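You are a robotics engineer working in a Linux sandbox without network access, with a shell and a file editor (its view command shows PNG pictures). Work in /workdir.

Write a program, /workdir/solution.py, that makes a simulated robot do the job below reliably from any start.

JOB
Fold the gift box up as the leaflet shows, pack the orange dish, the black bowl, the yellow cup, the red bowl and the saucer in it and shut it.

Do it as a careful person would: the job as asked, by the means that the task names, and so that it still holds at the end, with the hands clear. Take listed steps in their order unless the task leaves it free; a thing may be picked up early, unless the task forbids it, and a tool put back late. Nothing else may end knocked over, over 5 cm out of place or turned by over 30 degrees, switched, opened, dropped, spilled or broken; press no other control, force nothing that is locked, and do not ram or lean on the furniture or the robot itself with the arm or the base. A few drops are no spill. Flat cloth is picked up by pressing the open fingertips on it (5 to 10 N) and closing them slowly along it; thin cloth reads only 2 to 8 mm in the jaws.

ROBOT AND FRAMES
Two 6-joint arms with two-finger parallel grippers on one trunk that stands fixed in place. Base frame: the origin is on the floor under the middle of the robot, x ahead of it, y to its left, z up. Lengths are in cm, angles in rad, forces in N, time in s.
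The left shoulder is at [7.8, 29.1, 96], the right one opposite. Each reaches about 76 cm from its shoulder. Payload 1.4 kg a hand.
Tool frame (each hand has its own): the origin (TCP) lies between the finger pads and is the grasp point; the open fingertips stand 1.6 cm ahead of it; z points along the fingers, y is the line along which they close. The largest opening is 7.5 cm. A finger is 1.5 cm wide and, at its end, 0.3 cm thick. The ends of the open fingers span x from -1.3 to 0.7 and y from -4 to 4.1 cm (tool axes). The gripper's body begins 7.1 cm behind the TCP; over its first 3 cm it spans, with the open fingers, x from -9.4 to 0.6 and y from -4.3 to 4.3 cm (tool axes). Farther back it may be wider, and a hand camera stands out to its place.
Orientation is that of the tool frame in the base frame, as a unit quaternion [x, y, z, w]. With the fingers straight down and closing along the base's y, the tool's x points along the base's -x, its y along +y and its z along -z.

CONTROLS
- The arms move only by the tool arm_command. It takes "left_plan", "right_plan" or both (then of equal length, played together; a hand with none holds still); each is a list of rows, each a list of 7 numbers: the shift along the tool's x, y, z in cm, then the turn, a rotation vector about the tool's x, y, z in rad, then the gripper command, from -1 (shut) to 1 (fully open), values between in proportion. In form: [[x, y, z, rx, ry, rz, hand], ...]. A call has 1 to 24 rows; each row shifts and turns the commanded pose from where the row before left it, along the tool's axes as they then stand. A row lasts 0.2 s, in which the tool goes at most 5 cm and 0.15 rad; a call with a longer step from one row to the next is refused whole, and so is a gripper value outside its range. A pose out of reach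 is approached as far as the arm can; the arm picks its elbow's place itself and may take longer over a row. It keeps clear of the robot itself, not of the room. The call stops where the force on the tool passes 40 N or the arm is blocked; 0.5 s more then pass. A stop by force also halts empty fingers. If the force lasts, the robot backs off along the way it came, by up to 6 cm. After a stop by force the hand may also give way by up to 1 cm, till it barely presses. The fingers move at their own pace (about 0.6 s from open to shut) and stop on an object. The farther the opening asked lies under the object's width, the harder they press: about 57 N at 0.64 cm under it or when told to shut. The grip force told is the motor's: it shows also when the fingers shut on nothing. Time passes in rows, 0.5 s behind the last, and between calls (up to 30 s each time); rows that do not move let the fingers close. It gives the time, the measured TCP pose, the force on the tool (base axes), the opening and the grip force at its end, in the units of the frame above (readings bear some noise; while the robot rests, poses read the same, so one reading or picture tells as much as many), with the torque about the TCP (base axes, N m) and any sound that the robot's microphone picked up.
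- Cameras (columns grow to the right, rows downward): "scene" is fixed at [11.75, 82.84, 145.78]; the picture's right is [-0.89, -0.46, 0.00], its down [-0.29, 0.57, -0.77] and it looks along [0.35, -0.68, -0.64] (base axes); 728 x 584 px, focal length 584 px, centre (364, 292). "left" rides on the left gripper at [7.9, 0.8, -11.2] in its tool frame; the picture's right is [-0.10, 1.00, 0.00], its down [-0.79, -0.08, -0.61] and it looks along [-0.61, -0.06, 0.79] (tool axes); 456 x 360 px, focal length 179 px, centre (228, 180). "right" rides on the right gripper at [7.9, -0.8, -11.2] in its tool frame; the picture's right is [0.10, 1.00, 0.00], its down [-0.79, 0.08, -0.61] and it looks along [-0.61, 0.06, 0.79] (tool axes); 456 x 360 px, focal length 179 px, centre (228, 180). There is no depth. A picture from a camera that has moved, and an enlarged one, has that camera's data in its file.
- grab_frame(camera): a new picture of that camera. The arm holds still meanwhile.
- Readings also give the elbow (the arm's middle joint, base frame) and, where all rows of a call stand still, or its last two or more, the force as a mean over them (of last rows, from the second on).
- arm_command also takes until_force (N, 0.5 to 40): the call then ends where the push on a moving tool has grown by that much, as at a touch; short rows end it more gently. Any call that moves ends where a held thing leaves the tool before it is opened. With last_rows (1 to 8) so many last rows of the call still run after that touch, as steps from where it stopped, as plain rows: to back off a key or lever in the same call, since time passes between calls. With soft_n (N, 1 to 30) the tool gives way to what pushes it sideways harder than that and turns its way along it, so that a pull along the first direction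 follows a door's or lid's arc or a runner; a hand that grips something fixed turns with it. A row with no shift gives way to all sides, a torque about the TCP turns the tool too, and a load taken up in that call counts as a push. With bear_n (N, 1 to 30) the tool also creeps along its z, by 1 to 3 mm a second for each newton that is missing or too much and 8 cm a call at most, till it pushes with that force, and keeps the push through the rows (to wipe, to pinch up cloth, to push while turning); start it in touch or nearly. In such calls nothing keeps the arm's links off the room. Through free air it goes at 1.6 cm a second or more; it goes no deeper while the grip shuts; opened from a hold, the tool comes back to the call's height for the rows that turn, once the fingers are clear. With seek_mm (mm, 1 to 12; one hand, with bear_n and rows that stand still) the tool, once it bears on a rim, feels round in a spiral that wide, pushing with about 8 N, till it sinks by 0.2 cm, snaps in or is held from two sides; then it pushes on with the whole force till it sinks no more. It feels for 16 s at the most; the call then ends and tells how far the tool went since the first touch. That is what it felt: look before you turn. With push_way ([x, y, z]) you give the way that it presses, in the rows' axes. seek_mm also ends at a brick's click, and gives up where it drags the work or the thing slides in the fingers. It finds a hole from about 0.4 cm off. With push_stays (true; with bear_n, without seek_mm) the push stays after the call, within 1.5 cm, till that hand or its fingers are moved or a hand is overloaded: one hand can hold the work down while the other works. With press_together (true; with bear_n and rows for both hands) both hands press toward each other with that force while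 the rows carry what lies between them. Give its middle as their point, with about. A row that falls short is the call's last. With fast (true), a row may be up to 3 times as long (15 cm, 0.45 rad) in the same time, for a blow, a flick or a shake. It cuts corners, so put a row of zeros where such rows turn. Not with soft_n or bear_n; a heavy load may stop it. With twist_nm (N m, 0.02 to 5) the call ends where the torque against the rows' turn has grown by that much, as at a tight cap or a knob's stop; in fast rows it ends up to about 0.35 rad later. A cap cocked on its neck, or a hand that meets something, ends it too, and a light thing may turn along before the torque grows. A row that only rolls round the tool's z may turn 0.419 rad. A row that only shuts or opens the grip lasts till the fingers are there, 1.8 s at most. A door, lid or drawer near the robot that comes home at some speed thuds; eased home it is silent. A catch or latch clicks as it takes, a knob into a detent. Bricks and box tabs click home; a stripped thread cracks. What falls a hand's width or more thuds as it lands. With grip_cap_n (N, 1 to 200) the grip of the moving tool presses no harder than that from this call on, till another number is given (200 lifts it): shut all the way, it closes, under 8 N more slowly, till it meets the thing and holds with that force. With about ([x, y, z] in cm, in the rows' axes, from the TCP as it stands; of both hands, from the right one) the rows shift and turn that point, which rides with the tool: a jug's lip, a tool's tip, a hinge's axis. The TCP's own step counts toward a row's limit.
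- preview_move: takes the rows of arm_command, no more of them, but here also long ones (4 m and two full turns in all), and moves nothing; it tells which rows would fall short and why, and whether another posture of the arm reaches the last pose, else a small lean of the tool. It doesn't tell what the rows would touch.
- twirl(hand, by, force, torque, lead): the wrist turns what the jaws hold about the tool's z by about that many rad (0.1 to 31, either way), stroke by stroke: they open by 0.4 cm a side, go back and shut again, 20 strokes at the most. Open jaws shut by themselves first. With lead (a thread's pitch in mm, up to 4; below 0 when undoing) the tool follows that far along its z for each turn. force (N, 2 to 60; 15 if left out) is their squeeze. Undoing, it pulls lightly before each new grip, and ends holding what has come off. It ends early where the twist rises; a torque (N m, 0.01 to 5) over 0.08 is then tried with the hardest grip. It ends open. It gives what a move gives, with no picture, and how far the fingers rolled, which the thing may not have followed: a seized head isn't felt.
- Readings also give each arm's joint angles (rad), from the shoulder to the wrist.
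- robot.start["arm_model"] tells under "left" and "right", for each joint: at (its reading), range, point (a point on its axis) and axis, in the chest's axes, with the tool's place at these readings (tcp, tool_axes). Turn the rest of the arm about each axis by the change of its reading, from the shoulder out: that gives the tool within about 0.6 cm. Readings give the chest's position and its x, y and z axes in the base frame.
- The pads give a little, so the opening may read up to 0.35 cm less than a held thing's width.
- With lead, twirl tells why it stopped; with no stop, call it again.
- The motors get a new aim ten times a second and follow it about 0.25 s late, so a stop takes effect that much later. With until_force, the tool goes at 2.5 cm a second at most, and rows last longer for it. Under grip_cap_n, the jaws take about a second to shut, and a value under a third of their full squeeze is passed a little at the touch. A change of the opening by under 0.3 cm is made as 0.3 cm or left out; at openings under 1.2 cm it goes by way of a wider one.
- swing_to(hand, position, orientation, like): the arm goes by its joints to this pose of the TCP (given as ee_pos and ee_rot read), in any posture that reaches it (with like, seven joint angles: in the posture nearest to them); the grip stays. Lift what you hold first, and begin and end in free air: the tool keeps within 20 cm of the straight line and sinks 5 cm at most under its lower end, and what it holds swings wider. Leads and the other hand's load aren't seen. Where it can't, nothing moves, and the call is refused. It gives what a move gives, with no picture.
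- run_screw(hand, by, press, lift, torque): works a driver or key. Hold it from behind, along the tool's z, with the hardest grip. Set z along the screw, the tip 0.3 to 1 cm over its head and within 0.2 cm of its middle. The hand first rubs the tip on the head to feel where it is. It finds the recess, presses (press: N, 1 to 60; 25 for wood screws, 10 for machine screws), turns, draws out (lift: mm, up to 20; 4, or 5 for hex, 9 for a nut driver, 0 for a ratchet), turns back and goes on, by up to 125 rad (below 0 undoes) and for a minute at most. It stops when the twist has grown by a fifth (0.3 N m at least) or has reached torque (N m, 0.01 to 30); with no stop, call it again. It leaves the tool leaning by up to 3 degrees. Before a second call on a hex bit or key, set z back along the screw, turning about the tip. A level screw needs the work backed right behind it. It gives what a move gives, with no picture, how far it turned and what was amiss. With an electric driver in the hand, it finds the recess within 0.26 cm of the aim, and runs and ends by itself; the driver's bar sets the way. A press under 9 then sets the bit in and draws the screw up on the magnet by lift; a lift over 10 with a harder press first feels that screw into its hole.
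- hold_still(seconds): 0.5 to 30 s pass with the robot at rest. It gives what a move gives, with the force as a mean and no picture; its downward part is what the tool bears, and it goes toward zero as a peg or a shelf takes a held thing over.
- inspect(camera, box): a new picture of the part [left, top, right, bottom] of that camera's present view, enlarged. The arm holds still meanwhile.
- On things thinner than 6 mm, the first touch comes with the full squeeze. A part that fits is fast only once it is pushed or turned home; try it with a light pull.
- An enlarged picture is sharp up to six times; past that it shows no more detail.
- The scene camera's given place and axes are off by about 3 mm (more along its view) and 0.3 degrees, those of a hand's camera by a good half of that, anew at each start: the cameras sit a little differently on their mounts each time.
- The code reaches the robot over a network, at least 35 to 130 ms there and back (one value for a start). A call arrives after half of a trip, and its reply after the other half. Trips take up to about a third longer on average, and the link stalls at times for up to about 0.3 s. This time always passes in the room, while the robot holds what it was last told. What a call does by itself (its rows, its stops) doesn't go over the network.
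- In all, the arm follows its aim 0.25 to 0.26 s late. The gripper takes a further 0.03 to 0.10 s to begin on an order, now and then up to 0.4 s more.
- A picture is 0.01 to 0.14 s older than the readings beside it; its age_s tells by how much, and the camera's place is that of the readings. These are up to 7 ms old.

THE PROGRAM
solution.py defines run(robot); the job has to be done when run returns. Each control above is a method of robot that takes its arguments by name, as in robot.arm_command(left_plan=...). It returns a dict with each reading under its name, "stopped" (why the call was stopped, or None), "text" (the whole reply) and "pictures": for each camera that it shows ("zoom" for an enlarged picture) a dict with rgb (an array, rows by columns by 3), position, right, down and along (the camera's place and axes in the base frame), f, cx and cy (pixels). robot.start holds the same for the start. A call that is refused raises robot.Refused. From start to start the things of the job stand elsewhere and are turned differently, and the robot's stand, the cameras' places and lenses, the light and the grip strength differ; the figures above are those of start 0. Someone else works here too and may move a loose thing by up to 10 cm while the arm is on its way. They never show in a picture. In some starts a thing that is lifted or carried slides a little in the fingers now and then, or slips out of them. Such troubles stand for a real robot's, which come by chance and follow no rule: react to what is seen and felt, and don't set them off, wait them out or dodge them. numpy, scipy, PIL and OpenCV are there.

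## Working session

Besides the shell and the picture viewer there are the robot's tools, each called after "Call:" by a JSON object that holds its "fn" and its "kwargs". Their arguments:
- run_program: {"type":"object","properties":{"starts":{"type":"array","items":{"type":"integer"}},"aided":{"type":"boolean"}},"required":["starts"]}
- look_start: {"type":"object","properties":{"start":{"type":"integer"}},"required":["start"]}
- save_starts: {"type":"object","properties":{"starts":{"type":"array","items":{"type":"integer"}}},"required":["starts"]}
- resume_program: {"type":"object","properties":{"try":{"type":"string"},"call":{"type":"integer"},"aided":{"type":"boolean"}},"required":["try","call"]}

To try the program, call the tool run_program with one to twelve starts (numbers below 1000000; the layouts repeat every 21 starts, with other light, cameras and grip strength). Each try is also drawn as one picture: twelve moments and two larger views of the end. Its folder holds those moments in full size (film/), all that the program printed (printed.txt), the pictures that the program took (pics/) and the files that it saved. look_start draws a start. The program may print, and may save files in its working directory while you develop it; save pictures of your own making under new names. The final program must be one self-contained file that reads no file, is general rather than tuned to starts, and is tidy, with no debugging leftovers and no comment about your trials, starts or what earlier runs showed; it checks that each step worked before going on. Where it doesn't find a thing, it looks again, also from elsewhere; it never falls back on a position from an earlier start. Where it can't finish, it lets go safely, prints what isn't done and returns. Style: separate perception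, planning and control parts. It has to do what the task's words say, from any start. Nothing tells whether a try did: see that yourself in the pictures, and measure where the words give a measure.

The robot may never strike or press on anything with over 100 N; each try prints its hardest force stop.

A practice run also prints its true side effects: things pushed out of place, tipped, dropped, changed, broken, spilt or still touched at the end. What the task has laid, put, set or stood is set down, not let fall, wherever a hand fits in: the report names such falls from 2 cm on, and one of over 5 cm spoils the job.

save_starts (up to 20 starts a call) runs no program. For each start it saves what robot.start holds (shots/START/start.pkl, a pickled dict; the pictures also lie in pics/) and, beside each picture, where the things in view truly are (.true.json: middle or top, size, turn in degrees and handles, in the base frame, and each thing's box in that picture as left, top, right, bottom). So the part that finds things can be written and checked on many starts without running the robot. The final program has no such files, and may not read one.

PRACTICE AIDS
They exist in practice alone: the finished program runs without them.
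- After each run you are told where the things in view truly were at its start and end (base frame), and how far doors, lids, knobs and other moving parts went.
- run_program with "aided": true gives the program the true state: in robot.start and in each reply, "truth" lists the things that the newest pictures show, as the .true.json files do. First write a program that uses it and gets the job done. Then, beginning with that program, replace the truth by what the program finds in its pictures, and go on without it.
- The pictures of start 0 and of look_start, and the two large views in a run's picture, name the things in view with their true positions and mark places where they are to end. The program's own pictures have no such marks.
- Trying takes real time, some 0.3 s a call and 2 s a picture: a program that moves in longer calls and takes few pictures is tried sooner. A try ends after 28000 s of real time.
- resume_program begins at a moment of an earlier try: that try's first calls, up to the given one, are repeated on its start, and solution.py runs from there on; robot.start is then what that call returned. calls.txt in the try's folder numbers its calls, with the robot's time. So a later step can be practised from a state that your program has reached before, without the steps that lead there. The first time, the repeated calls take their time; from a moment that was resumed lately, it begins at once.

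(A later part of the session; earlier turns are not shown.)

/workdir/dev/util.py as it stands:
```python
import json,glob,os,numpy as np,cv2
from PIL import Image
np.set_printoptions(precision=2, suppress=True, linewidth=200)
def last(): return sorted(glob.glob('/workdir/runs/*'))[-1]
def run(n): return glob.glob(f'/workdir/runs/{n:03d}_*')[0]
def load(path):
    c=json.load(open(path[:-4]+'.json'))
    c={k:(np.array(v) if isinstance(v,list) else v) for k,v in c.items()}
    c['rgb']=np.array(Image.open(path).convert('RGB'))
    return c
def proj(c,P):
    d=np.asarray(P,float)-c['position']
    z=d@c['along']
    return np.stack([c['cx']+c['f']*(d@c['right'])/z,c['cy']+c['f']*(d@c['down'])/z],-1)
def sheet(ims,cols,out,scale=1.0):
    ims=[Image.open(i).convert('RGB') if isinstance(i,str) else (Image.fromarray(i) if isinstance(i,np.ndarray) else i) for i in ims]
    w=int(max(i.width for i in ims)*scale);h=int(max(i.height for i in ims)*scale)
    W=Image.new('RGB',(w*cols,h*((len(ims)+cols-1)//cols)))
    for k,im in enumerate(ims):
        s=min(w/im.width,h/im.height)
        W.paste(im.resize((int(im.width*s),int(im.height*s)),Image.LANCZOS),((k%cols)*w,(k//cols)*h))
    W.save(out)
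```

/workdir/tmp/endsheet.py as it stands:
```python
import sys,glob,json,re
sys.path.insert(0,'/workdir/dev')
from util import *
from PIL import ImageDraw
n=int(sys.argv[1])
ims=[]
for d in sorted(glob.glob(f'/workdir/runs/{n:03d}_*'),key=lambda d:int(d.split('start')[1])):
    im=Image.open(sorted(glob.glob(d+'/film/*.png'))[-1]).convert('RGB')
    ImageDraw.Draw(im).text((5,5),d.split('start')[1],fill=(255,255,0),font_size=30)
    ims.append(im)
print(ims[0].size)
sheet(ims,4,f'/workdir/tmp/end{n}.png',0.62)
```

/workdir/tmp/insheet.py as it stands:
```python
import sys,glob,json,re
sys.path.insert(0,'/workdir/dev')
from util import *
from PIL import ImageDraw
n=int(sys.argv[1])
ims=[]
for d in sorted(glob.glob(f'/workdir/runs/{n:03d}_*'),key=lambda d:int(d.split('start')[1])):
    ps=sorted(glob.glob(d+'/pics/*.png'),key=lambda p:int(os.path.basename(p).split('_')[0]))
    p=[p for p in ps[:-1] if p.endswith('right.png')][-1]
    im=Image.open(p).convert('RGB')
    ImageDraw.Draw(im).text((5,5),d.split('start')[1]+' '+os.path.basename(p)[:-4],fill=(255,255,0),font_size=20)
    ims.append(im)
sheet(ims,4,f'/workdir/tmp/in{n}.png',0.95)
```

Call:
{"fn": "run_program", "kwargs": {"starts": [122,123,124,125,126,133,134,136,137,138,139,141]}}

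```text
start 122: the program ran to its end; ended at 1389 s after 612 calls; force stops 1, the hardest at 40 N; side effects: none; picture: runs/095_start122/film.png
truly, at the start (base frame, cm): gift box middle [50.0, -9.0, 74.1], turned -16.0 degrees; orange dish middle [50.1, -37.1, 74.9], turned 125.0 degrees; gift box inside top [50.1, -8.8, 74.3], turned -16.0 degrees; black bowl middle [33.1, -26.4, 75.0], turned -53.0 degrees; yellow cup middle [35.6, -45.6, 75.1], turned 33.0 degrees; red bowl middle [45.7, 41.7, 75.0], turned 123.0 degrees; saucer middle [47.7, 28.5, 74.8], turned 4.0 degrees; gift box left back ear middle [42.9, 4.8, 74.1], turned to 0.0 degrees (shut 90.0, open 0.0); gift box left front ear middle [36.6, -16.7, 74.1], turned to -0.0 degrees (shut 90.0, open 0.0); gift box left side middle [39.7, -5.9, 74.1], turned to -0.0 degrees (shut 90.0, open 0.0); gift box left lid wing middle [47.0, 15.1, 74.1], turned to 0.0 degrees (shut 90.0, open 0.0); gift box back wall middle [53.2, 1.8, 74.1], turned to -0.0 degrees (shut 90.0, open 0.0); gift box wall top middle [46.0, -22.5, 74.1], turned to -0.0 degrees (shut 90.0, open 0.0); gift box front wall middle [46.8, -19.7, 74.1], turned to -0.0 degrees (shut 90.0, open 0.0); gift box inner wall middle [45.2, -25.2, 74.1], turned to -0.0 degrees (shut 90.0, open 0.0); gift box lid middle [56.2, 12.1, 74.1], turned to 0.0 degrees (shut 90.0, open 0.0)
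truly, at the end (base frame, cm): gift box middle [40.6, 0.5, 74.1], turned 1.0 degrees; orange dish middle [37.4, 5.1, 75.2], turned 81.0 degrees; gift box inside top [40.5, 0.7, 74.3], turned 1.0 degrees; black bowl middle [37.1, -3.0, 75.3], turned -54.0 degrees; yellow cup middle [44.0, -2.9, 75.4], turned 168.0 degrees; red bowl middle [44.2, 5.7, 75.3], turned -41.0 degrees; saucer middle [40.9, 1.2, 75.1], turned -115.0 degrees; gift box back wall middle [40.5, 9.3, 76.7], turned to 87.5 degrees (shut 90.0, open 0.0); gift box left front ear middle [35.4, -7.9, 76.7], turned to 89.6 degrees (shut 90.0, open 0.0); gift box wall top middle [40.6, -7.8, 79.3], turned to 86.2 degrees (shut 90.0, open 0.0)
truly, parts that move: gift box left back ear turns from 90 (shut) to 0 (open) degrees: 0 at the start, -17.1 to 147.3 on the way, 89.4 at the end; gift box left front ear turns from 90 (shut) to 0 (open) degrees: -0 at the start, -16.8 to 147.9 on the way, 89.6 at the end; gift box left side turns from 90 (shut) to 0 (open) degrees: -0 at the start, -0 to 144 on the way, 89.6 at the end; gift box left lid wing turns from 90 (shut) to 0 (open) degrees: 0 at the start, 0 to 163 on the way, 96.1 at the end; gift box back wall turns from 90 (shut) to 0 (open) degrees: -0 at the start, -0.8 to 90.6 on the way, 87.5 at the end; gift box wall top turns from 90 (shut) to 0 (open) degrees: -0 at the start, -0 to 101.7 on the way, 86.2 at the end; gift box front wall turns from 90 (shut) to 0 (open) degrees: -0 at the start, -0.3 to 90.5 on the way, 89.4 at the end; gift box inner wall turns from 90 (shut) to 0 (open) degrees: -0 at the start, -0 to 99.5 on the way, 92.9 at the end
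bend the far side: stopped in row 8 (right hand): the force on the tool passed its limit at 40 N (the readings are from after the stop); the commanded pose is now the measured one
pack the red bowl: the red bowl isn't where it was
The box is folded, packed and shut.

start 123: the program ran to its end; ended at 1892 s after 799 calls; force stops 0; side effects: none; picture: runs/095_start123/film.png
truly, at the start (base frame, cm): gift box middle [51.8, 2.6, 74.1], turned 25.0 degrees; orange dish middle [36.8, -24.2, 74.9], turned -56.0 degrees; gift box inside top [51.7, 2.7, 74.3], turned 25.0 degrees; black bowl middle [47.6, -36.3, 75.0], turned -155.0 degrees; yellow cup middle [69.4, -21.4, 75.1], turned 77.0 degrees; red bowl middle [44.4, 44.8, 75.0], turned -105.0 degrees; saucer middle [52.5, 40.9, 74.8], turned -20.0 degrees; gift box lid flap middle [38.1, 31.7, 74.1], turned to 0.0 degrees (shut 90.0, open 0.0); gift box lid middle [42.5, 22.4, 74.1], turned to 0.0 degrees (shut 90.0, open 0.0); gift box right lid wing middle [51.1, 26.8, 74.1], turned to 0.0 degrees (shut 90.0, open 0.0); gift box left lid wing middle [33.6, 18.6, 74.1], turned to 0.0 degrees (shut 90.0, open 0.0)
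truly, at the end (base frame, cm): gift box middle [43.7, -4.2, 74.1], turned 0.0 degrees; orange dish middle [39.2, -1.5, 75.2], turned -153.0 degrees; gift box inside top [43.7, -4.0, 74.3], turned 0.0 degrees; black bowl middle [44.9, -9.5, 75.3], turned -65.0 degrees; yellow cup middle [38.9, -8.1, 75.4], turned -128.0 degrees; red bowl middle [49.3, -9.6, 75.4], turned 13.0 degrees; saucer middle [42.5, -5.3, 75.1], turned -119.0 degrees; gift box wall top middle [43.7, -12.5, 79.3], turned to 89.4 degrees (shut 90.0, open 0.0); gift box lid flap middle [43.7, -11.7, 78.8], turned to 90.8 degrees (shut 90.0, open 0.0); gift box front wall middle [43.7, -12.9, 76.7], turned to 89.4 degrees (shut 90.0, open 0.0); gift box inner wall middle [43.7, -12.1, 76.7], turned to 89.8 degrees (shut 90.0, open 0.0)
truly, parts that move: gift box lid flap turns from 90 (shut) to 0 (open) degrees: 0 at the start, 0 to 127.8 on the way, 90.8 at the end; gift box lid turns from 90 (shut) to 0 (open) degrees: 0 at the start, -1.3 to 87.5 on the way, 87.1 at the end; gift box right lid wing turns from 90 (shut) to 0 (open) degrees: 0 at the start, 0 to 166.5 on the way, 99.1 at the end; gift box left lid wing turns from 90 (shut) to 0 (open) degrees: 0 at the start, 0 to 169.3 on the way, 93.6 at the end; gift box left back ear turns from 90 (shut) to 0 (open) degrees: 0 at the start, -25.4 to 146.8 on the way, 89.4 at the end; gift box left side turns from 90 (shut) to 0 (open) degrees: -0 at the start, -0 to 147.1 on the way, 89.2 at the end; gift box back wall turns from 90 (shut) to 0 (open) degrees: -0 at the start, -3.5 to 91.3 on the way, 87.1 at the end; gift box left front ear turns from 90 (shut) to 0 (open) degrees: -0 at the start, -25.1 to 146.8 on the way, 89.6 at the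 end
shut the lid: the orange dish has got into the lid's way
nudge the orange dish: the yellow cup has got into the lid's way
nudge the yellow cup: the orange dish has got into the lid's way
nudge the black bowl: the yellow cup has got into the lid's way
nudge the red bowl: the red bowl has got into the lid's way
nudge the red bowl: the red bowl has got into the lid's way
nudge the red bowl: the orange dish has got into the lid's way
nudge the orange dish: the red bowl has got into the lid's way
nudge the black bowl: the red bowl has got into the lid's way
shut the lid: the orange dish has got into the lid's way
shut the lid: the black bowl has got into the lid's way
The box is folded, packed and shut.

start 124: the program ran to its end; ended at 1561 s after 670 calls; force stops 1, the hardest at 40 N; side effects: none; picture: runs/095_start124/film.png
truly, at the start (base frame, cm): gift box middle [45.2, -1.8, 74.1], turned -13.0 degrees; orange dish middle [45.8, -41.7, 74.9], turned 12.0 degrees; gift box inside top [45.2, -1.7, 74.3], turned -13.0 degrees; black bowl middle [33.7, -37.7, 75.0], turned 100.0 degrees; yellow cup middle [58.1, -26.2, 75.1], turned -155.0 degrees; red bowl middle [54.4, 43.5, 75.0], turned 47.0 degrees; saucer middle [68.8, 35.5, 74.8], turned -156.0 degrees; gift box left front ear middle [32.3, -10.4, 74.1], turned to -0.0 degrees (shut 90.0, open 0.0); gift box wall top middle [42.1, -15.6, 74.1], turned to -0.0 degrees (shut 90.0, open 0.0); gift box inner wall middle [41.4, -18.4, 74.1], turned to -0.0 degrees (shut 90.0, open 0.0); gift box front wall middle [42.7, -12.8, 74.1], turned to -0.0 degrees (shut 90.0, open 0.0); gift box left side middle [34.7, 0.5, 74.1], turned to -0.0 degrees (shut 90.0, open 0.0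); gift box right front ear middle [53.1, -15.2, 74.1], turned to -0.0 degrees (shut 90.0, open 0.0); gift box left lid wing middle [40.7, 22.0, 74.1], turned to 0.0 degrees (shut 90.0, open 0.0); gift box left back ear middle [37.2, 11.4, 74.1], turned to 0.0 degrees (shut 90.0, open 0.0); gift box right side middle [55.6, -4.2, 74.1], turned to -0.0 degrees (shut 90.0, open 0.0)
truly, at the end (base frame, cm): gift box middle [44.4, 0.4, 74.1], turned 2.0 degrees; gift box inside top [44.4, 0.6, 74.3], turned 2.0 degrees; yellow cup middle [47.2, 5.0, 75.4], turned -85.0 degrees; saucer middle [44.3, 0.9, 75.1], turned -157.0 degrees; gift box left back ear middle [38.7, 8.5, 76.7], turned to 89.4 degrees (shut 90.0, open 0.0); gift box wall top middle [44.7, -8.0, 79.3], turned to 85.3 degrees (shut 90.0, open 0.0)
truly, parts that move: gift box left front ear turns from 90 (shut) to 0 (open) degrees: -0 at the start, -11.7 to 147.2 on the way, 89.6 at the end; gift box wall top turns from 90 (shut) to 0 (open) degrees: -0 at the start, -0.1 to 100.8 on the way, 85.3 at the end; gift box inner wall turns from 90 (shut) to 0 (open) degrees: -0 at the start, -0.1 to 109.6 on the way, 93.8 at the end; gift box front wall turns from 90 (shut) to 0 (open) degrees: -0 at the start, -0.2 to 90.5 on the way, 89.5 at the end; gift box left side turns from 90 (shut) to 0 (open) degrees: -0 at the start, -0 to 141.8 on the way, 89.6 at the end; gift box right front ear turns from 90 (shut) to 0 (open) degrees: -0 at the start, -14.3 to 145.8 on the way, 89.6 at the end; gift box left lid wing turns from 90 (shut) to 0 (open) degrees: 0 at the start, 0 to 162.1 on the way, 95.4 at the end; gift box left back ear turns from 90 (shut) to 0 (open) degrees: 0 at the start, -11.9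 to 147 on the way, 89.4 at the end
prise the far wing: stopped in row 15 (left hand): the force on the tool passed its limit at 40 N (the readings are from after the stop); the commanded pose is now the measured one
The box is folded, packed and shut.

start 125: the program ran to its end; ended at 1707 s after 737 calls; force stops 0; side effects: none; picture: runs/095_start125/film.png
truly, at the start (base frame, cm): gift box middle [46.8, -17.4, 74.1], turned -2.0 degrees; orange dish middle [75.3, -35.7, 74.9], turned 9.0 degrees; gift box inside top [46.8, -17.2, 74.3], turned -2.0 degrees; black bowl middle [34.2, -36.4, 75.0], turned -179.0 degrees; yellow cup middle [52.1, -46.9, 75.1], turned -98.0 degrees; red bowl middle [36.0, 28.9, 75.0], turned 97.0 degrees; saucer middle [49.0, 27.6, 74.8], turned 159.0 degrees; gift box left front ear middle [35.6, -28.2, 74.1], turned to -0.0 degrees (shut 90.0, open 0.0); gift box left side middle [36.1, -17.0, 74.1], turned to -0.0 degrees (shut 90.0, open 0.0); gift box left back ear middle [36.5, -5.8, 74.1], turned to 0.0 degrees (shut 90.0, open 0.0); gift box left lid wing middle [38.0, 5.2, 74.1], turned to 0.0 degrees (shut 90.0, open 0.0); gift box front wall middle [46.3, -28.6, 74.1], turned to -0.0 degrees (shut 90.0, open 0.0); gift box wall top middle [46.2, -31.5, 74.1], turned to -0.0 degrees (shut 90.0, open 0.0); gift box inner wall middle [46.1, -34.4, 74.1], turned to -0.0 degrees (shut 90.0, open 0.0); gift box lid middle [47.7, 4.5, 74.1], turned to 0.0 degrees (shut 90.0, open 0.0); gift box back wall middle [47.2, -6.2, 74.1], turned to -0.0 degrees (shut 90.0, open 0.0)
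truly, at the end (base frame, cm): gift box middle [44.1, -0.9, 74.1], turned -1.0 degrees; orange dish middle [47.7, 3.4, 75.2], turned 56.0 degrees; gift box inside top [44.1, -0.7, 74.3], turned -1.0 degrees; black bowl middle [40.1, 3.7, 75.3], turned 137.0 degrees; yellow cup middle [40.4, -4.6, 75.4], turned -127.0 degrees; red bowl middle [47.9, -5.1, 75.3], turned 21.0 degrees; saucer middle [44.1, -0.9, 75.1], turned 54.0 degrees; gift box left front ear middle [38.7, -9.2, 76.7], turned to 89.6 degrees (shut 90.0, open 0.0); gift box wall top middle [44.0, -9.3, 79.3], turned to 85.8 degrees (shut 90.0, open 0.0); gift box left back ear middle [38.8, 7.5, 76.7], turned to 89.4 degrees (shut 90.0, open 0.0)
truly, parts that move: gift box left front ear turns from 90 (shut) to 0 (open) degrees: -0 at the start, -6.8 to 147.1 on the way, 89.6 at the end; gift box left side turns from 90 (shut) to 0 (open) degrees: -0 at the start, -0 to 139.5 on the way, 89.6 at the end; gift box left back ear turns from 90 (shut) to 0 (open) degrees: 0 at the start, -7 to 149.1 on the way, 89.4 at the end; gift box left lid wing turns from 90 (shut) to 0 (open) degrees: 0 at the start, 0 to 167.1 on the way, 98.6 at the end; gift box front wall turns from 90 (shut) to 0 (open) degrees: -0 at the start, -0.2 to 90.5 on the way, 89.5 at the end; gift box wall top turns from 90 (shut) to 0 (open) degrees: -0 at the start, -0 to 98.1 on the way, 85.8 at the end; gift box inner wall turns from 90 (shut) to 0 (open) degrees: -0 at the start, -0 to 108.7 on the way, 93.4 at the end; gift box lid turns from 90 (shut) to 0 (open) degrees: 0 at the start, -1.6 to 92.1 on the way, 92.1 at the end
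park the black bowl: the black bowl isn't where it was
The box is folded, packed and shut.

start 126: the program ran to its end; ended at 1589 s after 688 calls; force stops 1, the hardest at 40 N; side effects: none; picture: runs/095_start126/film.png
truly, at the start (base frame, cm): gift box middle [51.2, 4.3, 74.1], turned 8.0 degrees; orange dish middle [56.5, -29.2, 74.9], turned -166.0 degrees; gift box inside top [51.2, 4.5, 74.3], turned 8.0 degrees; black bowl middle [36.7, -19.3, 75.0], turned -70.0 degrees; yellow cup middle [68.0, -25.6, 75.1], turned -158.0 degrees; red bowl middle [47.4, 53.7, 75.0], turned -51.0 degrees; saucer middle [54.1, 42.8, 74.8], turned 88.0 degrees; gift box left back ear middle [39.1, 13.9, 74.1], turned to 0.0 degrees (shut 90.0, open 0.0); gift box left lid wing middle [38.6, 25.1, 74.1], turned to 0.0 degrees (shut 90.0, open 0.0); gift box back wall middle [49.7, 15.4, 74.1], turned to -0.0 degrees (shut 90.0, open 0.0); gift box lid middle [48.2, 26.0, 74.1], turned to 0.0 degrees (shut 90.0, open 0.0); gift box left side middle [40.6, 2.9, 74.1], turned to -0.0 degrees (shut 90.0, open 0.0); gift box lid flap middle [46.9, 36.2, 74.1], turned to 0.0 degrees (shut 90.0, open 0.0); gift box right lid wing middle [57.8, 27.7, 74.1], turned to 0.0 degrees (shut 90.0, open 0.0); gift box right back ear middle [60.3, 16.8, 74.1], turned to 0.0 degrees (shut 90.0, open 0.0); gift box left front ear middle [42.1, -8.3, 74.1], turned to -0.0 degrees (shut 90.0, open 0.0)
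truly, at the end (base frame, cm): gift box middle [47.8, 3.7, 74.1], turned 8.0 degrees; orange dish middle [45.2, -0.6, 75.2], turned 142.0 degrees; gift box inside top [47.8, 3.9, 74.3], turned 8.0 degrees; yellow cup middle [51.3, 8.7, 75.4], turned -159.0 degrees; gift box left back ear middle [41.4, 11.2, 76.7], turned to 89.4 degrees (shut 90.0, open 0.0); gift box back wall middle [46.6, 12.4, 76.7], turned to 87.5 degrees (shut 90.0, open 0.0)
truly, parts that move: gift box left back ear turns from 90 (shut) to 0 (open) degrees: 0 at the start, -23.8 to 147 on the way, 89.4 at the end; gift box left lid wing turns from 90 (shut) to 0 (open) degrees: 0 at the start, 0 to 163.5 on the way, 96.4 at the end; gift box back wall turns from 90 (shut) to 0 (open) degrees: -0 at the start, -1.7 to 90.4 on the way, 87.5 at the end; gift box lid turns from 90 (shut) to 0 (open) degrees: 0 at the start, -1 to 92.2 on the way, 92.2 at the end; gift box left side turns from 90 (shut) to 0 (open) degrees: -0 at the start, -0 to 146.5 on the way, 89.6 at the end; gift box lid flap turns from 90 (shut) to 0 (open) degrees: 0 at the start, 0 to 127.3 on the way, 87.4 at the end; gift box right lid wing turns from 90 (shut) to 0 (open) degrees: 0 at the start, 0 to 165.9 on the way, 98.2 at the end; gift box right back ear turns from 90 (shut) to 0 (open) degrees: 0 at the start, -15 to 146.6 on the way, 86.1 at the end
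tuck the inner wall: stopped in row 4 (right hand): the force on the tool passed its limit at 40 N (the readings are from after the stop); the commanded pose is now the measured one
pack the black bowl: the black bowl can't be seen from close by
pack the black bowl: the black bowl isn't where it was
The box is folded, packed and shut.

start 133: the program ran to its end; ended at 1888 s after 828 calls; force stops 1, the hardest at 40 N; side effects: none; picture: runs/095_start133/film.png
truly, at the start (base frame, cm): gift box middle [47.8, -10.0, 74.1], turned -12.0 degrees; orange dish middle [39.1, -42.6, 74.9], turned -115.0 degrees; gift box inside top [47.9, -9.9, 74.3], turned -12.0 degrees; black bowl middle [55.9, -36.4, 75.0], turned 75.0 degrees; yellow cup middle [67.1, -33.5, 75.1], turned -34.0 degrees; red bowl middle [43.3, 27.8, 75.0], turned -89.0 degrees; saucer middle [57.6, 35.1, 74.8], turned 13.0 degrees; gift box left front ear middle [35.0, -18.8, 74.1], turned to -0.0 degrees (shut 90.0, open 0.0); gift box left side middle [37.4, -7.8, 74.1], turned to -0.0 degrees (shut 90.0, open 0.0); gift box front wall middle [45.5, -21.0, 74.1], turned to -0.0 degrees (shut 90.0, open 0.0); gift box wall top middle [44.9, -23.8, 74.1], turned to -0.0 degrees (shut 90.0, open 0.0); gift box inner wall middle [44.3, -26.6, 74.1], turned to -0.0 degrees (shut 90.0, open 0.0); gift box left back ear middle [39.7, 3.1, 74.1], turned to 0.0 degrees (shut 90.0, open 0.0); gift box right front ear middle [55.9, -23.3, 74.1], turned to -0.0 degrees (shut 90.0, open 0.0); gift box left lid wing middle [43.1, 13.8, 74.1], turned to 0.0 degrees (shut 90.0, open 0.0); gift box back wall middle [50.2, 0.9, 74.1], turned to -0.0 degrees (shut 90.0, open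 0.0)
truly, at the end (base frame, cm): gift box middle [47.6, -1.5, 74.1], turned 2.0 degrees; gift box inside top [47.6, -1.4, 74.3], turned 2.0 degrees
truly, parts that move: gift box left front ear turns from 90 (shut) to 0 (open) degrees: -0 at the start, -13.1 to 147 on the way, 89.6 at the end; gift box left side turns from 90 (shut) to 0 (open) degrees: -0 at the start, -0 to 142.5 on the way, 89.6 at the end; gift box front wall turns from 90 (shut) to 0 (open) degrees: -0 at the start, -0.3 to 90.5 on the way, 89.4 at the end; gift box wall top turns from 90 (shut) to 0 (open) degrees: -0 at the start, -0.7 to 106.3 on the way, 87.6 at the end; gift box inner wall turns from 90 (shut) to 0 (open) degrees: -0 at the start, -4 to 109.8 on the way, 91.6 at the end; gift box left back ear turns from 90 (shut) to 0 (open) degrees: 0 at the start, -13.4 to 145.3 on the way, 89.4 at the end; gift box right front ear turns from 90 (shut) to 0 (open) degrees: -0 at the start, -15.9 to 145.8 on the way, 89.6 at the end; gift box left lid wing turns from 90 (shut) to 0 (open) degrees: 0 at the start, 0 to 159 on the way, 93.7 at the end
tuck the inner wall: stopped in row 7 (right hand): the force on the tool passed its limit at 40 N (the readings are from after the stop); the commanded pose is now the measured one
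pack the yellow cup: the yellow cup can't be seen from close by
pack the yellow cup: the yellow cup isn't where it was
The box is folded, packed and shut.

start 134: the program ran to its end; ended at 1402 s after 610 calls; force stops 0; side effects: none; picture: runs/095_start134/film.png
truly, at the start (base frame, cm): gift box middle [47.9, 3.6, 74.1], turned 33.0 degrees; orange dish middle [68.1, -32.1, 74.9], turned 121.0 degrees; gift box inside top [47.8, 3.7, 74.3], turned 33.0 degrees; black bowl middle [45.6, -24.2, 75.0], turned -145.0 degrees; yellow cup middle [35.0, -19.4, 75.1], turned -64.0 degrees; red bowl middle [52.0, 50.8, 75.0], turned 72.0 degrees; saucer middle [54.7, 30.7, 74.8], turned 99.0 degrees; gift box lid flap middle [30.4, 30.5, 74.1], turned to 0.0 degrees (shut 90.0, open 0.0); gift box right lid wing middle [43.9, 27.5, 74.1], turned to 0.0 degrees (shut 90.0, open 0.0); gift box lid middle [35.9, 21.9, 74.1], turned to 0.0 degrees (shut 90.0, open 0.0); gift box left lid wing middle [27.7, 16.9, 74.1], turned to 0.0 degrees (shut 90.0, open 0.0)
truly, at the end (base frame, cm): gift box middle [43.9, 0.1, 74.1], turned 12.0 degrees; orange dish middle [48.1, -3.4, 75.2], turned 106.0 degrees; gift box inside top [43.8, 0.3, 74.3], turned 12.0 degrees; black bowl middle [38.9, 4.2, 75.3], turned 170.0 degrees; yellow cup middle [40.9, -4.8, 75.4], turned -47.0 degrees; red bowl middle [46.7, 5.8, 75.3], turned -168.0 degrees; saucer middle [43.9, 0.3, 75.1], turned -66.0 degrees; gift box left back ear middle [37.0, 7.2, 76.7], turned to 89.5 degrees (shut 90.0, open 0.0); gift box back wall middle [42.1, 8.7, 76.7], turned to 87.6 degrees (shut 90.0, open 0.0)
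truly, parts that move: gift box lid flap turns from 90 (shut) to 0 (open) degrees: 0 at the start, 0 to 131.8 on the way, 86.2 at the end; gift box right lid wing turns from 90 (shut) to 0 (open) degrees: 0 at the start, 0 to 169.1 on the way, 100.2 at the end; gift box lid turns from 90 (shut) to 0 (open) degrees: 0 at the start, -0.9 to 93.8 on the way, 93.5 at the end; gift box left lid wing turns from 90 (shut) to 0 (open) degrees: 0 at the start, 0 to 160.9 on the way, 94.9 at the end; gift box left back ear turns from 90 (shut) to 0 (open) degrees: 0 at the start, -14.3 to 147 on the way, 89.5 at the end; gift box left side turns from 90 (shut) to 0 (open) degrees: 0 at the start, 0 to 142.9 on the way, 89.6 at the end; gift box back wall turns from 90 (shut) to 0 (open) degrees: -0 at the start, -1.2 to 87.6 on the way, 87.6 at the end; gift box left front ear turns from 90 (shut) to 0 (open) degrees: -0 at the start, -14 to 147.2 on the way, 89.6 at the end
The box is folded, packed and shut.

start 136: the program ran to its end; ended at 1580 s after 686 calls; force stops 3, the hardest at 40 N; side effects: none; picture: runs/095_start136/film.png
truly, at the start (base frame, cm): gift box middle [40.1, -16.2, 74.1], turned 5.0 degrees; orange dish middle [41.8, -42.2, 74.9], turned -41.0 degrees; gift box inside top [40.1, -16.0, 74.3], turned 5.0 degrees; black bowl middle [30.1, -39.9, 75.0], turned -173.0 degrees; yellow cup middle [54.6, -53.0, 75.1], turned 9.0 degrees; red bowl middle [59.4, 13.5, 75.0], turned -95.0 degrees; saucer middle [48.7, 35.3, 74.8], turned -85.0 degrees; gift box left front ear middle [30.4, -28.3, 74.1], turned to -0.0 degrees (shut 90.0, open 0.0); gift box left side middle [29.4, -17.1, 74.1], turned to -0.0 degrees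 (shut 90.0, open 0.0); gift box front wall middle [41.0, -27.4, 74.1], turned to -0.0 degrees (shut 90.0, open 0.0); gift box lid flap middle [37.4, 15.9, 74.1], turned to 0.0 degrees (shut 90.0, open 0.0); gift box wall top middle [41.3, -30.3, 74.1], turned to -0.0 degrees (shut 90.0, open 0.0); gift box inner wall middle [41.5, -33.1, 74.1], turned to -0.0 degrees (shut 90.0, open 0.0); gift box left back ear middle [28.5, -6.0, 74.1], turned to 0.0 degrees (shut 90.0, open 0.0); gift box right front ear middle [51.7, -26.5, 74.1], turned to -0.0 degrees (shut 90.0, open 0.0); gift box back wall middle [39.2, -5.0, 74.1], turned to -0.0 degrees (shut 90.0, open 0.0)
truly, at the end (base frame, cm): gift box middle [37.7, -4.1, 74.1], turned -8.0 degrees; orange dish middle [40.8, -8.1, 75.2], turned 50.0 degrees; gift box inside top [37.7, -3.9, 74.3], turned -8.0 degrees; black bowl middle [34.3, 1.0, 75.3], turned 96.0 degrees; red bowl middle [33.7, -7.4, 75.3], turned -45.0 degrees; gift box wall top middle [36.6, -12.4, 79.3], turned to 86.9 degrees (shut 90.0, open 0.0); gift box left front ear middle [31.4, -11.7, 76.7], turned to 89.6 degrees (shut 90.0, open 0.0); gift box front wall middle [36.6, -12.7, 76.7], turned to 89.4 degrees (shut 90.0, open 0.0); gift box inner wall middle [36.7, -12.0, 76.8], turned to 92.3 degrees (shut 90.0, open 0.0); gift box lid flap middle [36.7, -11.5, 77.2], turned to 87.5 degrees (shut 90.0, open 0.0)
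truly, parts that move: gift box left front ear turns from 90 (shut) to 0 (open) degrees: -0 at the start, -14.2 to 146.7 on the way, 89.6 at the end; gift box left side turns from 90 (shut) to 0 (open) degrees: -0 at the start, -0 to 143 on the way, 89.6 at the end; gift box front wall turns from 90 (shut) to 0 (open) degrees: -0 at the start, -0.5 to 90.5 on the way, 89.4 at the end; gift box lid flap turns from 90 (shut) to 0 (open) degrees: 0 at the start, 0 to 130.1 on the way, 87.5 at the end; gift box wall top turns from 90 (shut) to 0 (open) degrees: -0 at the start, -0 to 99.4 on the way, 86.9 at the end; gift box inner wall turns from 90 (shut) to 0 (open) degrees: -0 at the start, -0.1 to 107.4 on the way, 92.3 at the end; gift box left back ear turns from 90 (shut) to 0 (open) degrees: 0 at the start, -14.4 to 147.3 on the way, 85.2 at the end; gift box right front ear turns from 90 (shut) to 0 (open) degrees: -0 at the start, -12.3 to 145.2 on the way, 89.6 at the end
prise the near side: stopped in row 3 (right hand): the force on the tool passed its limit at 40 N (the readings are from after the stop); the commanded pose is now the measured one
bend the near wing: stopped in row 2 (left hand): the force on the tool passed its limit at 40 N (the readings are from after the stop); the commanded pose is now the measured one
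bend the near wing: stopped in row 4 (left hand): the force on the tool passed its limit at 40 N (the readings are from after the stop); the commanded pose is now the measured one
pack the orange dish: the orange dish isn't where it was
The box is folded, packed and shut.

start 137: the program ran to its end; ended at 1567 s after 683 calls; force stops 0; side effects: none; picture: runs/095_start137/film.png
truly, at the start (base frame, cm): gift box middle [51.8, -9.2, 74.1], turned 19.0 degrees; orange dish middle [48.4, -34.7, 74.9], turned 5.0 degrees; gift box inside top [51.7, -9.0, 74.3], turned 19.0 degrees; black bowl middle [72.3, -36.2, 75.0], turned 138.0 degrees; yellow cup middle [60.5, -34.8, 75.1], turned 158.0 degrees; red bowl middle [57.8, 27.0, 75.0], turned 52.0 degrees; saucer middle [75.0, 30.9, 74.8], turned 150.0 degrees; gift box lid flap middle [41.5, 21.3, 74.1], turned to 0.0 degrees (shut 90.0, open 0.0); gift box left lid wing middle [35.5, 8.8, 74.1], turned to 0.0 degrees (shut 90.0, open 0.0); gift box lid middle [44.8, 11.6, 74.1], turned to 0.0 degrees (shut 90.0, open 0.0); gift box left front ear middle [45.3, -23.2, 74.1], turned to -0.0 degrees (shut 90.0, open 0.0); gift box right lid wing middle [53.9, 15.0, 74.1], turned to 0.0 degrees (shut 90.0, open 0.0)
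truly, at the end (base frame, cm): gift box middle [46.3, 0.1, 74.1], turned 10.0 degrees; orange dish middle [43.7, -4.0, 75.2], turned 44.0 degrees; gift box inside top [46.3, 0.3, 74.3], turned 10.0 degrees; black bowl middle [50.6, -2.8, 75.3], turned -114.0 degrees; yellow cup middle [41.5, 4.0, 75.4], turned -97.0 degrees; red bowl middle [49.4, 6.0, 75.3], turned -111.0 degrees; saucer middle [46.1, 1.6, 75.1], turned 178.0 degrees; gift box left front ear middle [42.6, -9.0, 76.7], turned to 89.6 degrees (shut 90.0, open 0.0); gift box left back ear middle [39.6, 7.4, 76.7], turned to 89.4 degrees (shut 90.0, open 0.0)
truly, parts that move: gift box lid flap turns from 90 (shut) to 0 (open) degrees: 0 at the start, 0 to 127.4 on the way, 87 at the end; gift box left lid wing turns from 90 (shut) to 0 (open) degrees: 0 at the start, 0 to 163.2 on the way, 96 at the end; gift box lid turns from 90 (shut) to 0 (open) degrees: 0 at the start, -0.9 to 92.7 on the way, 92.7 at the end; gift box left front ear turns from 90 (shut) to 0 (open) degrees: -0 at the start, -18.3 to 147.1 on the way, 89.6 at the end; gift box right lid wing turns from 90 (shut) to 0 (open) degrees: 0 at the start, 0 to 166.6 on the way, 98.7 at the end; gift box left side turns from 90 (shut) to 0 (open) degrees: -0 at the start, -0 to 144.5 on the way, 89.6 at the end; gift box left back ear turns from 90 (shut) to 0 (open) degrees: 0 at the start, -18.5 to 146 on the way, 89.4 at the end; gift box front wall turns from 90 (shut) to 0 (open) degrees: -0 at the start, -0.2 to 90.5 on the way, 89.5 at the end
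pack the saucer: no clear route for the left hand
The box is folded, packed and shut.

start 138: the program ran to its end; ended at 1602 s after 689 calls; force stops 0; side effects: none; picture: runs/095_start138/film.png
truly, at the start (base frame, cm): gift box middle [29.0, -5.3, 74.1], turned -2.0 degrees; orange dish middle [53.2, -29.3, 74.9], turned 68.0 degrees; gift box inside top [29.0, -5.2, 74.3], turned -2.0 degrees; black bowl middle [50.5, -42.7, 75.0], turned -93.0 degrees; yellow cup middle [29.2, -35.4, 75.1], turned -56.0 degrees; red bowl middle [24.3, 41.3, 75.0], turned -146.0 degrees; saucer middle [43.3, 30.5, 74.8], turned -75.0 degrees; gift box back wall middle [29.3, 5.9, 74.1], turned to -0.0 degrees (shut 90.0, open 0.0); gift box left back ear middle [18.6, 6.2, 74.1], turned to 0.0 degrees (shut 90.0, open 0.0); gift box lid middle [29.7, 16.6, 74.1], turned to 0.0 degrees (shut 90.0, open 0.0); gift box left lid wing middle [20.0, 17.2, 74.1], turned to 0.0 degrees (shut 90.0, open 0.0); gift box right back ear middle [40.0, 5.5, 74.1], turned to 0.0 degrees (shut 90.0, open 0.0); gift box left side middle [18.3, -5.0, 74.1], turned to -0.0 degrees (shut 90.0, open 0.0); gift box right lid wing middle [39.4, 16.6, 74.1], turned to 0.0 degrees (shut 90.0, open 0.0); gift box right side middle [39.7, -5.7, 74.1], turned to -0.0 degrees (shut 90.0, open 0.0); gift box lid flap middle [30.0, 26.8, 74.1], turned to 0.0 degrees (shut 90.0, open 0.0)
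truly, at the end (base frame, cm): gift box middle [33.2, -13.2, 74.1], turned -9.0 degrees; orange dish middle [30.5, -8.2, 75.2], turned -79.0 degrees; gift box inside top [33.2, -13.0, 74.3], turned -9.0 degrees; black bowl middle [35.9, -17.8, 75.3], turned -3.0 degrees; yellow cup middle [28.9, -16.5, 75.4], turned -56.0 degrees; red bowl middle [37.6, -8.3, 75.3], turned 140.0 degrees; saucer middle [33.7, -12.2, 75.1], turned -165.0 degrees; gift box wall top middle [31.9, -21.4, 79.3], turned to 83.6 degrees (shut 90.0, open 0.0); gift box front wall middle [31.8, -21.8, 76.7], turned to 89.5 degrees (shut 90.0, open 0.0); gift box lid flap middle [32.0, -20.6, 77.3], turned to 87.7 degrees (shut 90.0, open 0.0); gift box inner wall middle [31.9, -21.1, 76.8], turned to 95.5 degrees (shut 90.0, open 0.0); gift box left front ear middle [26.7, -20.6, 76.7], turned to 89.6 degrees (shut 90.0, open 0.0); gift box lid middle [33.3, -12.5, 79.3], turned to 92.0 degrees (shut 90.0, open 0.0); gift box left lid wing middle [25.8, -11.7, 77.3], turned to 96.1 degrees (shut 90.0, open 0.0); gift box left side middle [25.1, -11.9, 76.7], turned to 89.6 degrees (shut 90.0, open 0.0); gift box right lid wing middle [40.7, -14.0, 77.3], turned to 95.6 degrees (shut 90.0, open 0.0)
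truly, parts that move: gift box back wall turns from 90 (shut) to 0 (open) degrees: -0 at the start, -3.7 to 90.5 on the way, 90.5 at the end; gift box left back ear turns from 90 (shut) to 0 (open) degrees: 0 at the start, -12.4 to 147.6 on the way, 85.4 at the end; gift box lid turns from 90 (shut) to 0 (open) degrees: 0 at the start, -1 to 92.5 on the way, 92 at the end; gift box left lid wing turns from 90 (shut) to 0 (open) degrees: 0 at the start, 0 to 162.1 on the way, 96.1 at the end; gift box right back ear turns from 90 (shut) to 0 (open) degrees: 0 at the start, -23.2 to 145.7 on the way, 86.8 at the end; gift box left side turns from 90 (shut) to 0 (open) degrees: -0 at the start, -0 to 142 on the way, 89.6 at the end; gift box right lid wing turns from 90 (shut) to 0 (open) degrees: 0 at the start, 0 to 166.7 on the way, 95.6 at the end; gift box right side turns from 90 (shut) to 0 (open) degrees: -0 at the start, -0 to 146.3 on the way, 89.6 at the end
The box is folded, packed and shut.

start 139: the program ran to its end; ended at 1544 s after 683 calls; force stops 3, the hardest at 40 N; side effects: none; picture: runs/095_start139/film.png
truly, at the start (base frame, cm): gift box middle [46.7, -8.6, 74.1], turned 11.0 degrees; orange dish middle [40.8, -37.9, 74.9], turned -76.0 degrees; gift box inside top [46.6, -8.4, 74.3], turned 11.0 degrees; black bowl middle [31.0, -29.6, 75.0], turned 138.0 degrees; yellow cup middle [72.0, -30.0, 75.1], turned 108.0 degrees; red bowl middle [31.2, 30.7, 75.0], turned 173.0 degrees; saucer middle [65.3, 42.0, 74.8], turned -60.0 degrees; gift box left front ear middle [38.3, -21.7, 74.1], turned to -0.0 degrees (shut 90.0, open 0.0); gift box left side middle [36.2, -10.6, 74.1], turned to -0.0 degrees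 (shut 90.0, open 0.0); gift box front wall middle [48.8, -19.6, 74.1], turned to -0.0 degrees (shut 90.0, open 0.0); gift box wall top middle [49.4, -22.4, 74.1], turned to -0.0 degrees (shut 90.0, open 0.0); gift box left lid wing middle [32.9, 11.4, 74.1], turned to 0.0 degrees (shut 90.0, open 0.0); gift box inner wall middle [49.9, -25.2, 74.1], turned to -0.0 degrees (shut 90.0, open 0.0); gift box left back ear middle [34.0, 0.3, 74.1], turned to 0.0 degrees (shut 90.0, open 0.0); gift box back wall middle [44.5, 2.5, 74.1], turned to -0.0 degrees (shut 90.0, open 0.0); gift box lid middle [42.5, 13.0, 74.1], turned to 0.0 degrees (shut 90.0, open 0.0)
truly, at the end (base frame, cm): gift box middle [37.6, -3.1, 74.1], turned -10.0 degrees; orange dish middle [34.8, 1.9, 75.2], turned -122.0 degrees; gift box inside top [37.7, -3.0, 74.3], turned -10.0 degrees; black bowl middle [33.1, -6.5, 75.3], turned -178.0 degrees; red bowl middle [40.5, -7.4, 75.3], turned 38.0 degrees; gift box wall top middle [36.2, -11.4, 79.3], turned to 87.7 degrees (shut 90.0, open 0.0); gift box front wall middle [36.1, -11.7, 76.7], turned to 89.4 degrees (shut 90.0, open 0.0); gift box left front ear middle [31.0, -10.4, 76.7], turned to 89.6 degrees (shut 90.0, open 0.0); gift box inner wall middle [36.2, -11.0, 76.8], turned to 91.5 degrees (shut 90.0, open 0.0); gift box lid flap middle [36.3, -10.5, 77.4], turned to 88.0 degrees (shut 90.0, open 0.0); gift box left back ear middle [33.8, 6.0, 76.7], turned to 89.4 degrees (shut 90.0, open 0.0)
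truly, parts that move: gift box left front ear turns from 90 (shut) to 0 (open) degrees: -0 at the start, -19.6 to 147.6 on the way, 89.6 at the end; gift box left side turns from 90 (shut) to 0 (open) degrees: -0 at the start, -0 to 145.1 on the way, 89.6 at the end; gift box front wall turns from 90 (shut) to 0 (open) degrees: -0 at the start, -0.2 to 90.5 on the way, 89.4 at the end; gift box wall top turns from 90 (shut) to 0 (open) degrees: -0 at the start, -0.1 to 102 on the way, 87.7 at the end; gift box left lid wing turns from 90 (shut) to 0 (open) degrees: 0 at the start, 0 to 168.3 on the way, 99.3 at the end; gift box inner wall turns from 90 (shut) to 0 (open) degrees: -0 at the start, -0 to 100.3 on the way, 91.5 at the end; gift box left back ear turns from 90 (shut) to 0 (open) degrees: 0 at the start, -19.9 to 147.3 on the way, 89.4 at the end; gift box back wall turns from 90 (shut) to 0 (open) degrees: -0 at the start, -0.3 to 87.7 on the way, 87.7 at the end
bend the near side: stopped in row 2 (right hand): the force on the tool passed its limit at 40 N (the readings are from after the stop); the commanded pose is now the measured one
bend the far wing: stopped in row 7 (left hand): the force on the tool passed its limit at 40 N (the readings are from after the stop); the commanded pose is now the measured one
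pack the yellow cup: stopped in row 8 (right hand): the force on the tool passed its limit at 40 N (the readings are from after the stop); the commanded pose is now the measured one
pack the saucer: the saucer isn't in the hand
The box is folded, packed and shut.

start 141: the program ran to its end; ended at 1507 s after 676 calls; force stops 0; side effects: none; picture: runs/095_start141/film.png
truly, at the start (base frame, cm): gift box middle [49.4, -4.7, 74.1], turned 7.0 degrees; orange dish middle [45.8, -30.5, 74.9], turned -124.0 degrees; gift box inside top [49.4, -4.5, 74.3], turned 7.0 degrees; black bowl middle [72.3, -35.3, 75.0], turned 88.0 degrees; yellow cup middle [44.6, -38.6, 75.1], turned -158.0 degrees; red bowl middle [54.9, 39.7, 75.0], turned -21.0 degrees; saucer middle [42.3, 36.7, 74.8], turned -15.0 degrees; gift box lid flap middle [45.3, 27.2, 74.1], turned to 0.0 degrees (shut 90.0, open 0.0); gift box left lid wing middle [37.0, 16.1, 74.1], turned to 0.0 degrees (shut 90.0, open 0.0); gift box lid middle [46.6, 17.0, 74.1], turned to 0.0 degrees (shut 90.0, open 0.0); gift box right lid wing middle [56.2, 18.6, 74.1], turned to 0.0 degrees (shut 90.0, open 0.0)
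truly, at the end (base frame, cm): gift box middle [46.4, 0.2, 74.1], turned 1.0 degrees; orange dish middle [49.7, -3.7, 75.2], turned 11.0 degrees; gift box inside top [46.4, 0.4, 74.3], turned 1.0 degrees; red bowl middle [49.6, 5.3, 75.3], turned -64.0 degrees; gift box left back ear middle [40.8, 8.4, 76.7], turned to 89.4 degrees (shut 90.0, open 0.0)
truly, parts that move: gift box lid flap turns from 90 (shut) to 0 (open) degrees: 0 at the start, 0 to 133 on the way, 87.8 at the end; gift box left lid wing turns from 90 (shut) to 0 (open) degrees: 0 at the start, 0 to 159.5 on the way, 94.1 at the end; gift box lid turns from 90 (shut) to 0 (open) degrees: 0 at the start, -0.9 to 91.9 on the way, 91.8 at the end; gift box right lid wing turns from 90 (shut) to 0 (open) degrees: 0 at the start, 0 to 165.5 on the way, 98 at the end; gift box left front ear turns from 90 (shut) to 0 (open) degrees: -0 at the start, -14.1 to 146.9 on the way, 89.6 at the end; gift box inner wall turns from 90 (shut) to 0 (open) degrees: -0 at the start, -0.1 to 100.6 on the way, 93 at the end; gift box wall top turns from 90 (shut) to 0 (open) degrees: -0 at the start, -0 to 96.7 on the way, 86.2 at the end; gift box front wall turns from 90 (shut) to 0 (open) degrees: -0 at the start, -0.3 to 90.5 on the way, 89.5 at the end
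The box is folded, packed and shut.
```

```bash
cd /workdir && cp -r src src_bak14 && diff solution.py runs/095_start122/solution.py && echo same; python3 tmp/endsheet.py 95; python3 tmp/insheet.py 95; ls runs | tail -15; wc -l solution.py
```

```text
same
(640, 400)
094_start116
094_start15
094_start7
095_start122
095_start123
095_start124
095_start125
095_start126
095_start133
095_start134
095_start136
095_start137
095_start138
095_start139
095_start141
3648 solution.py
```

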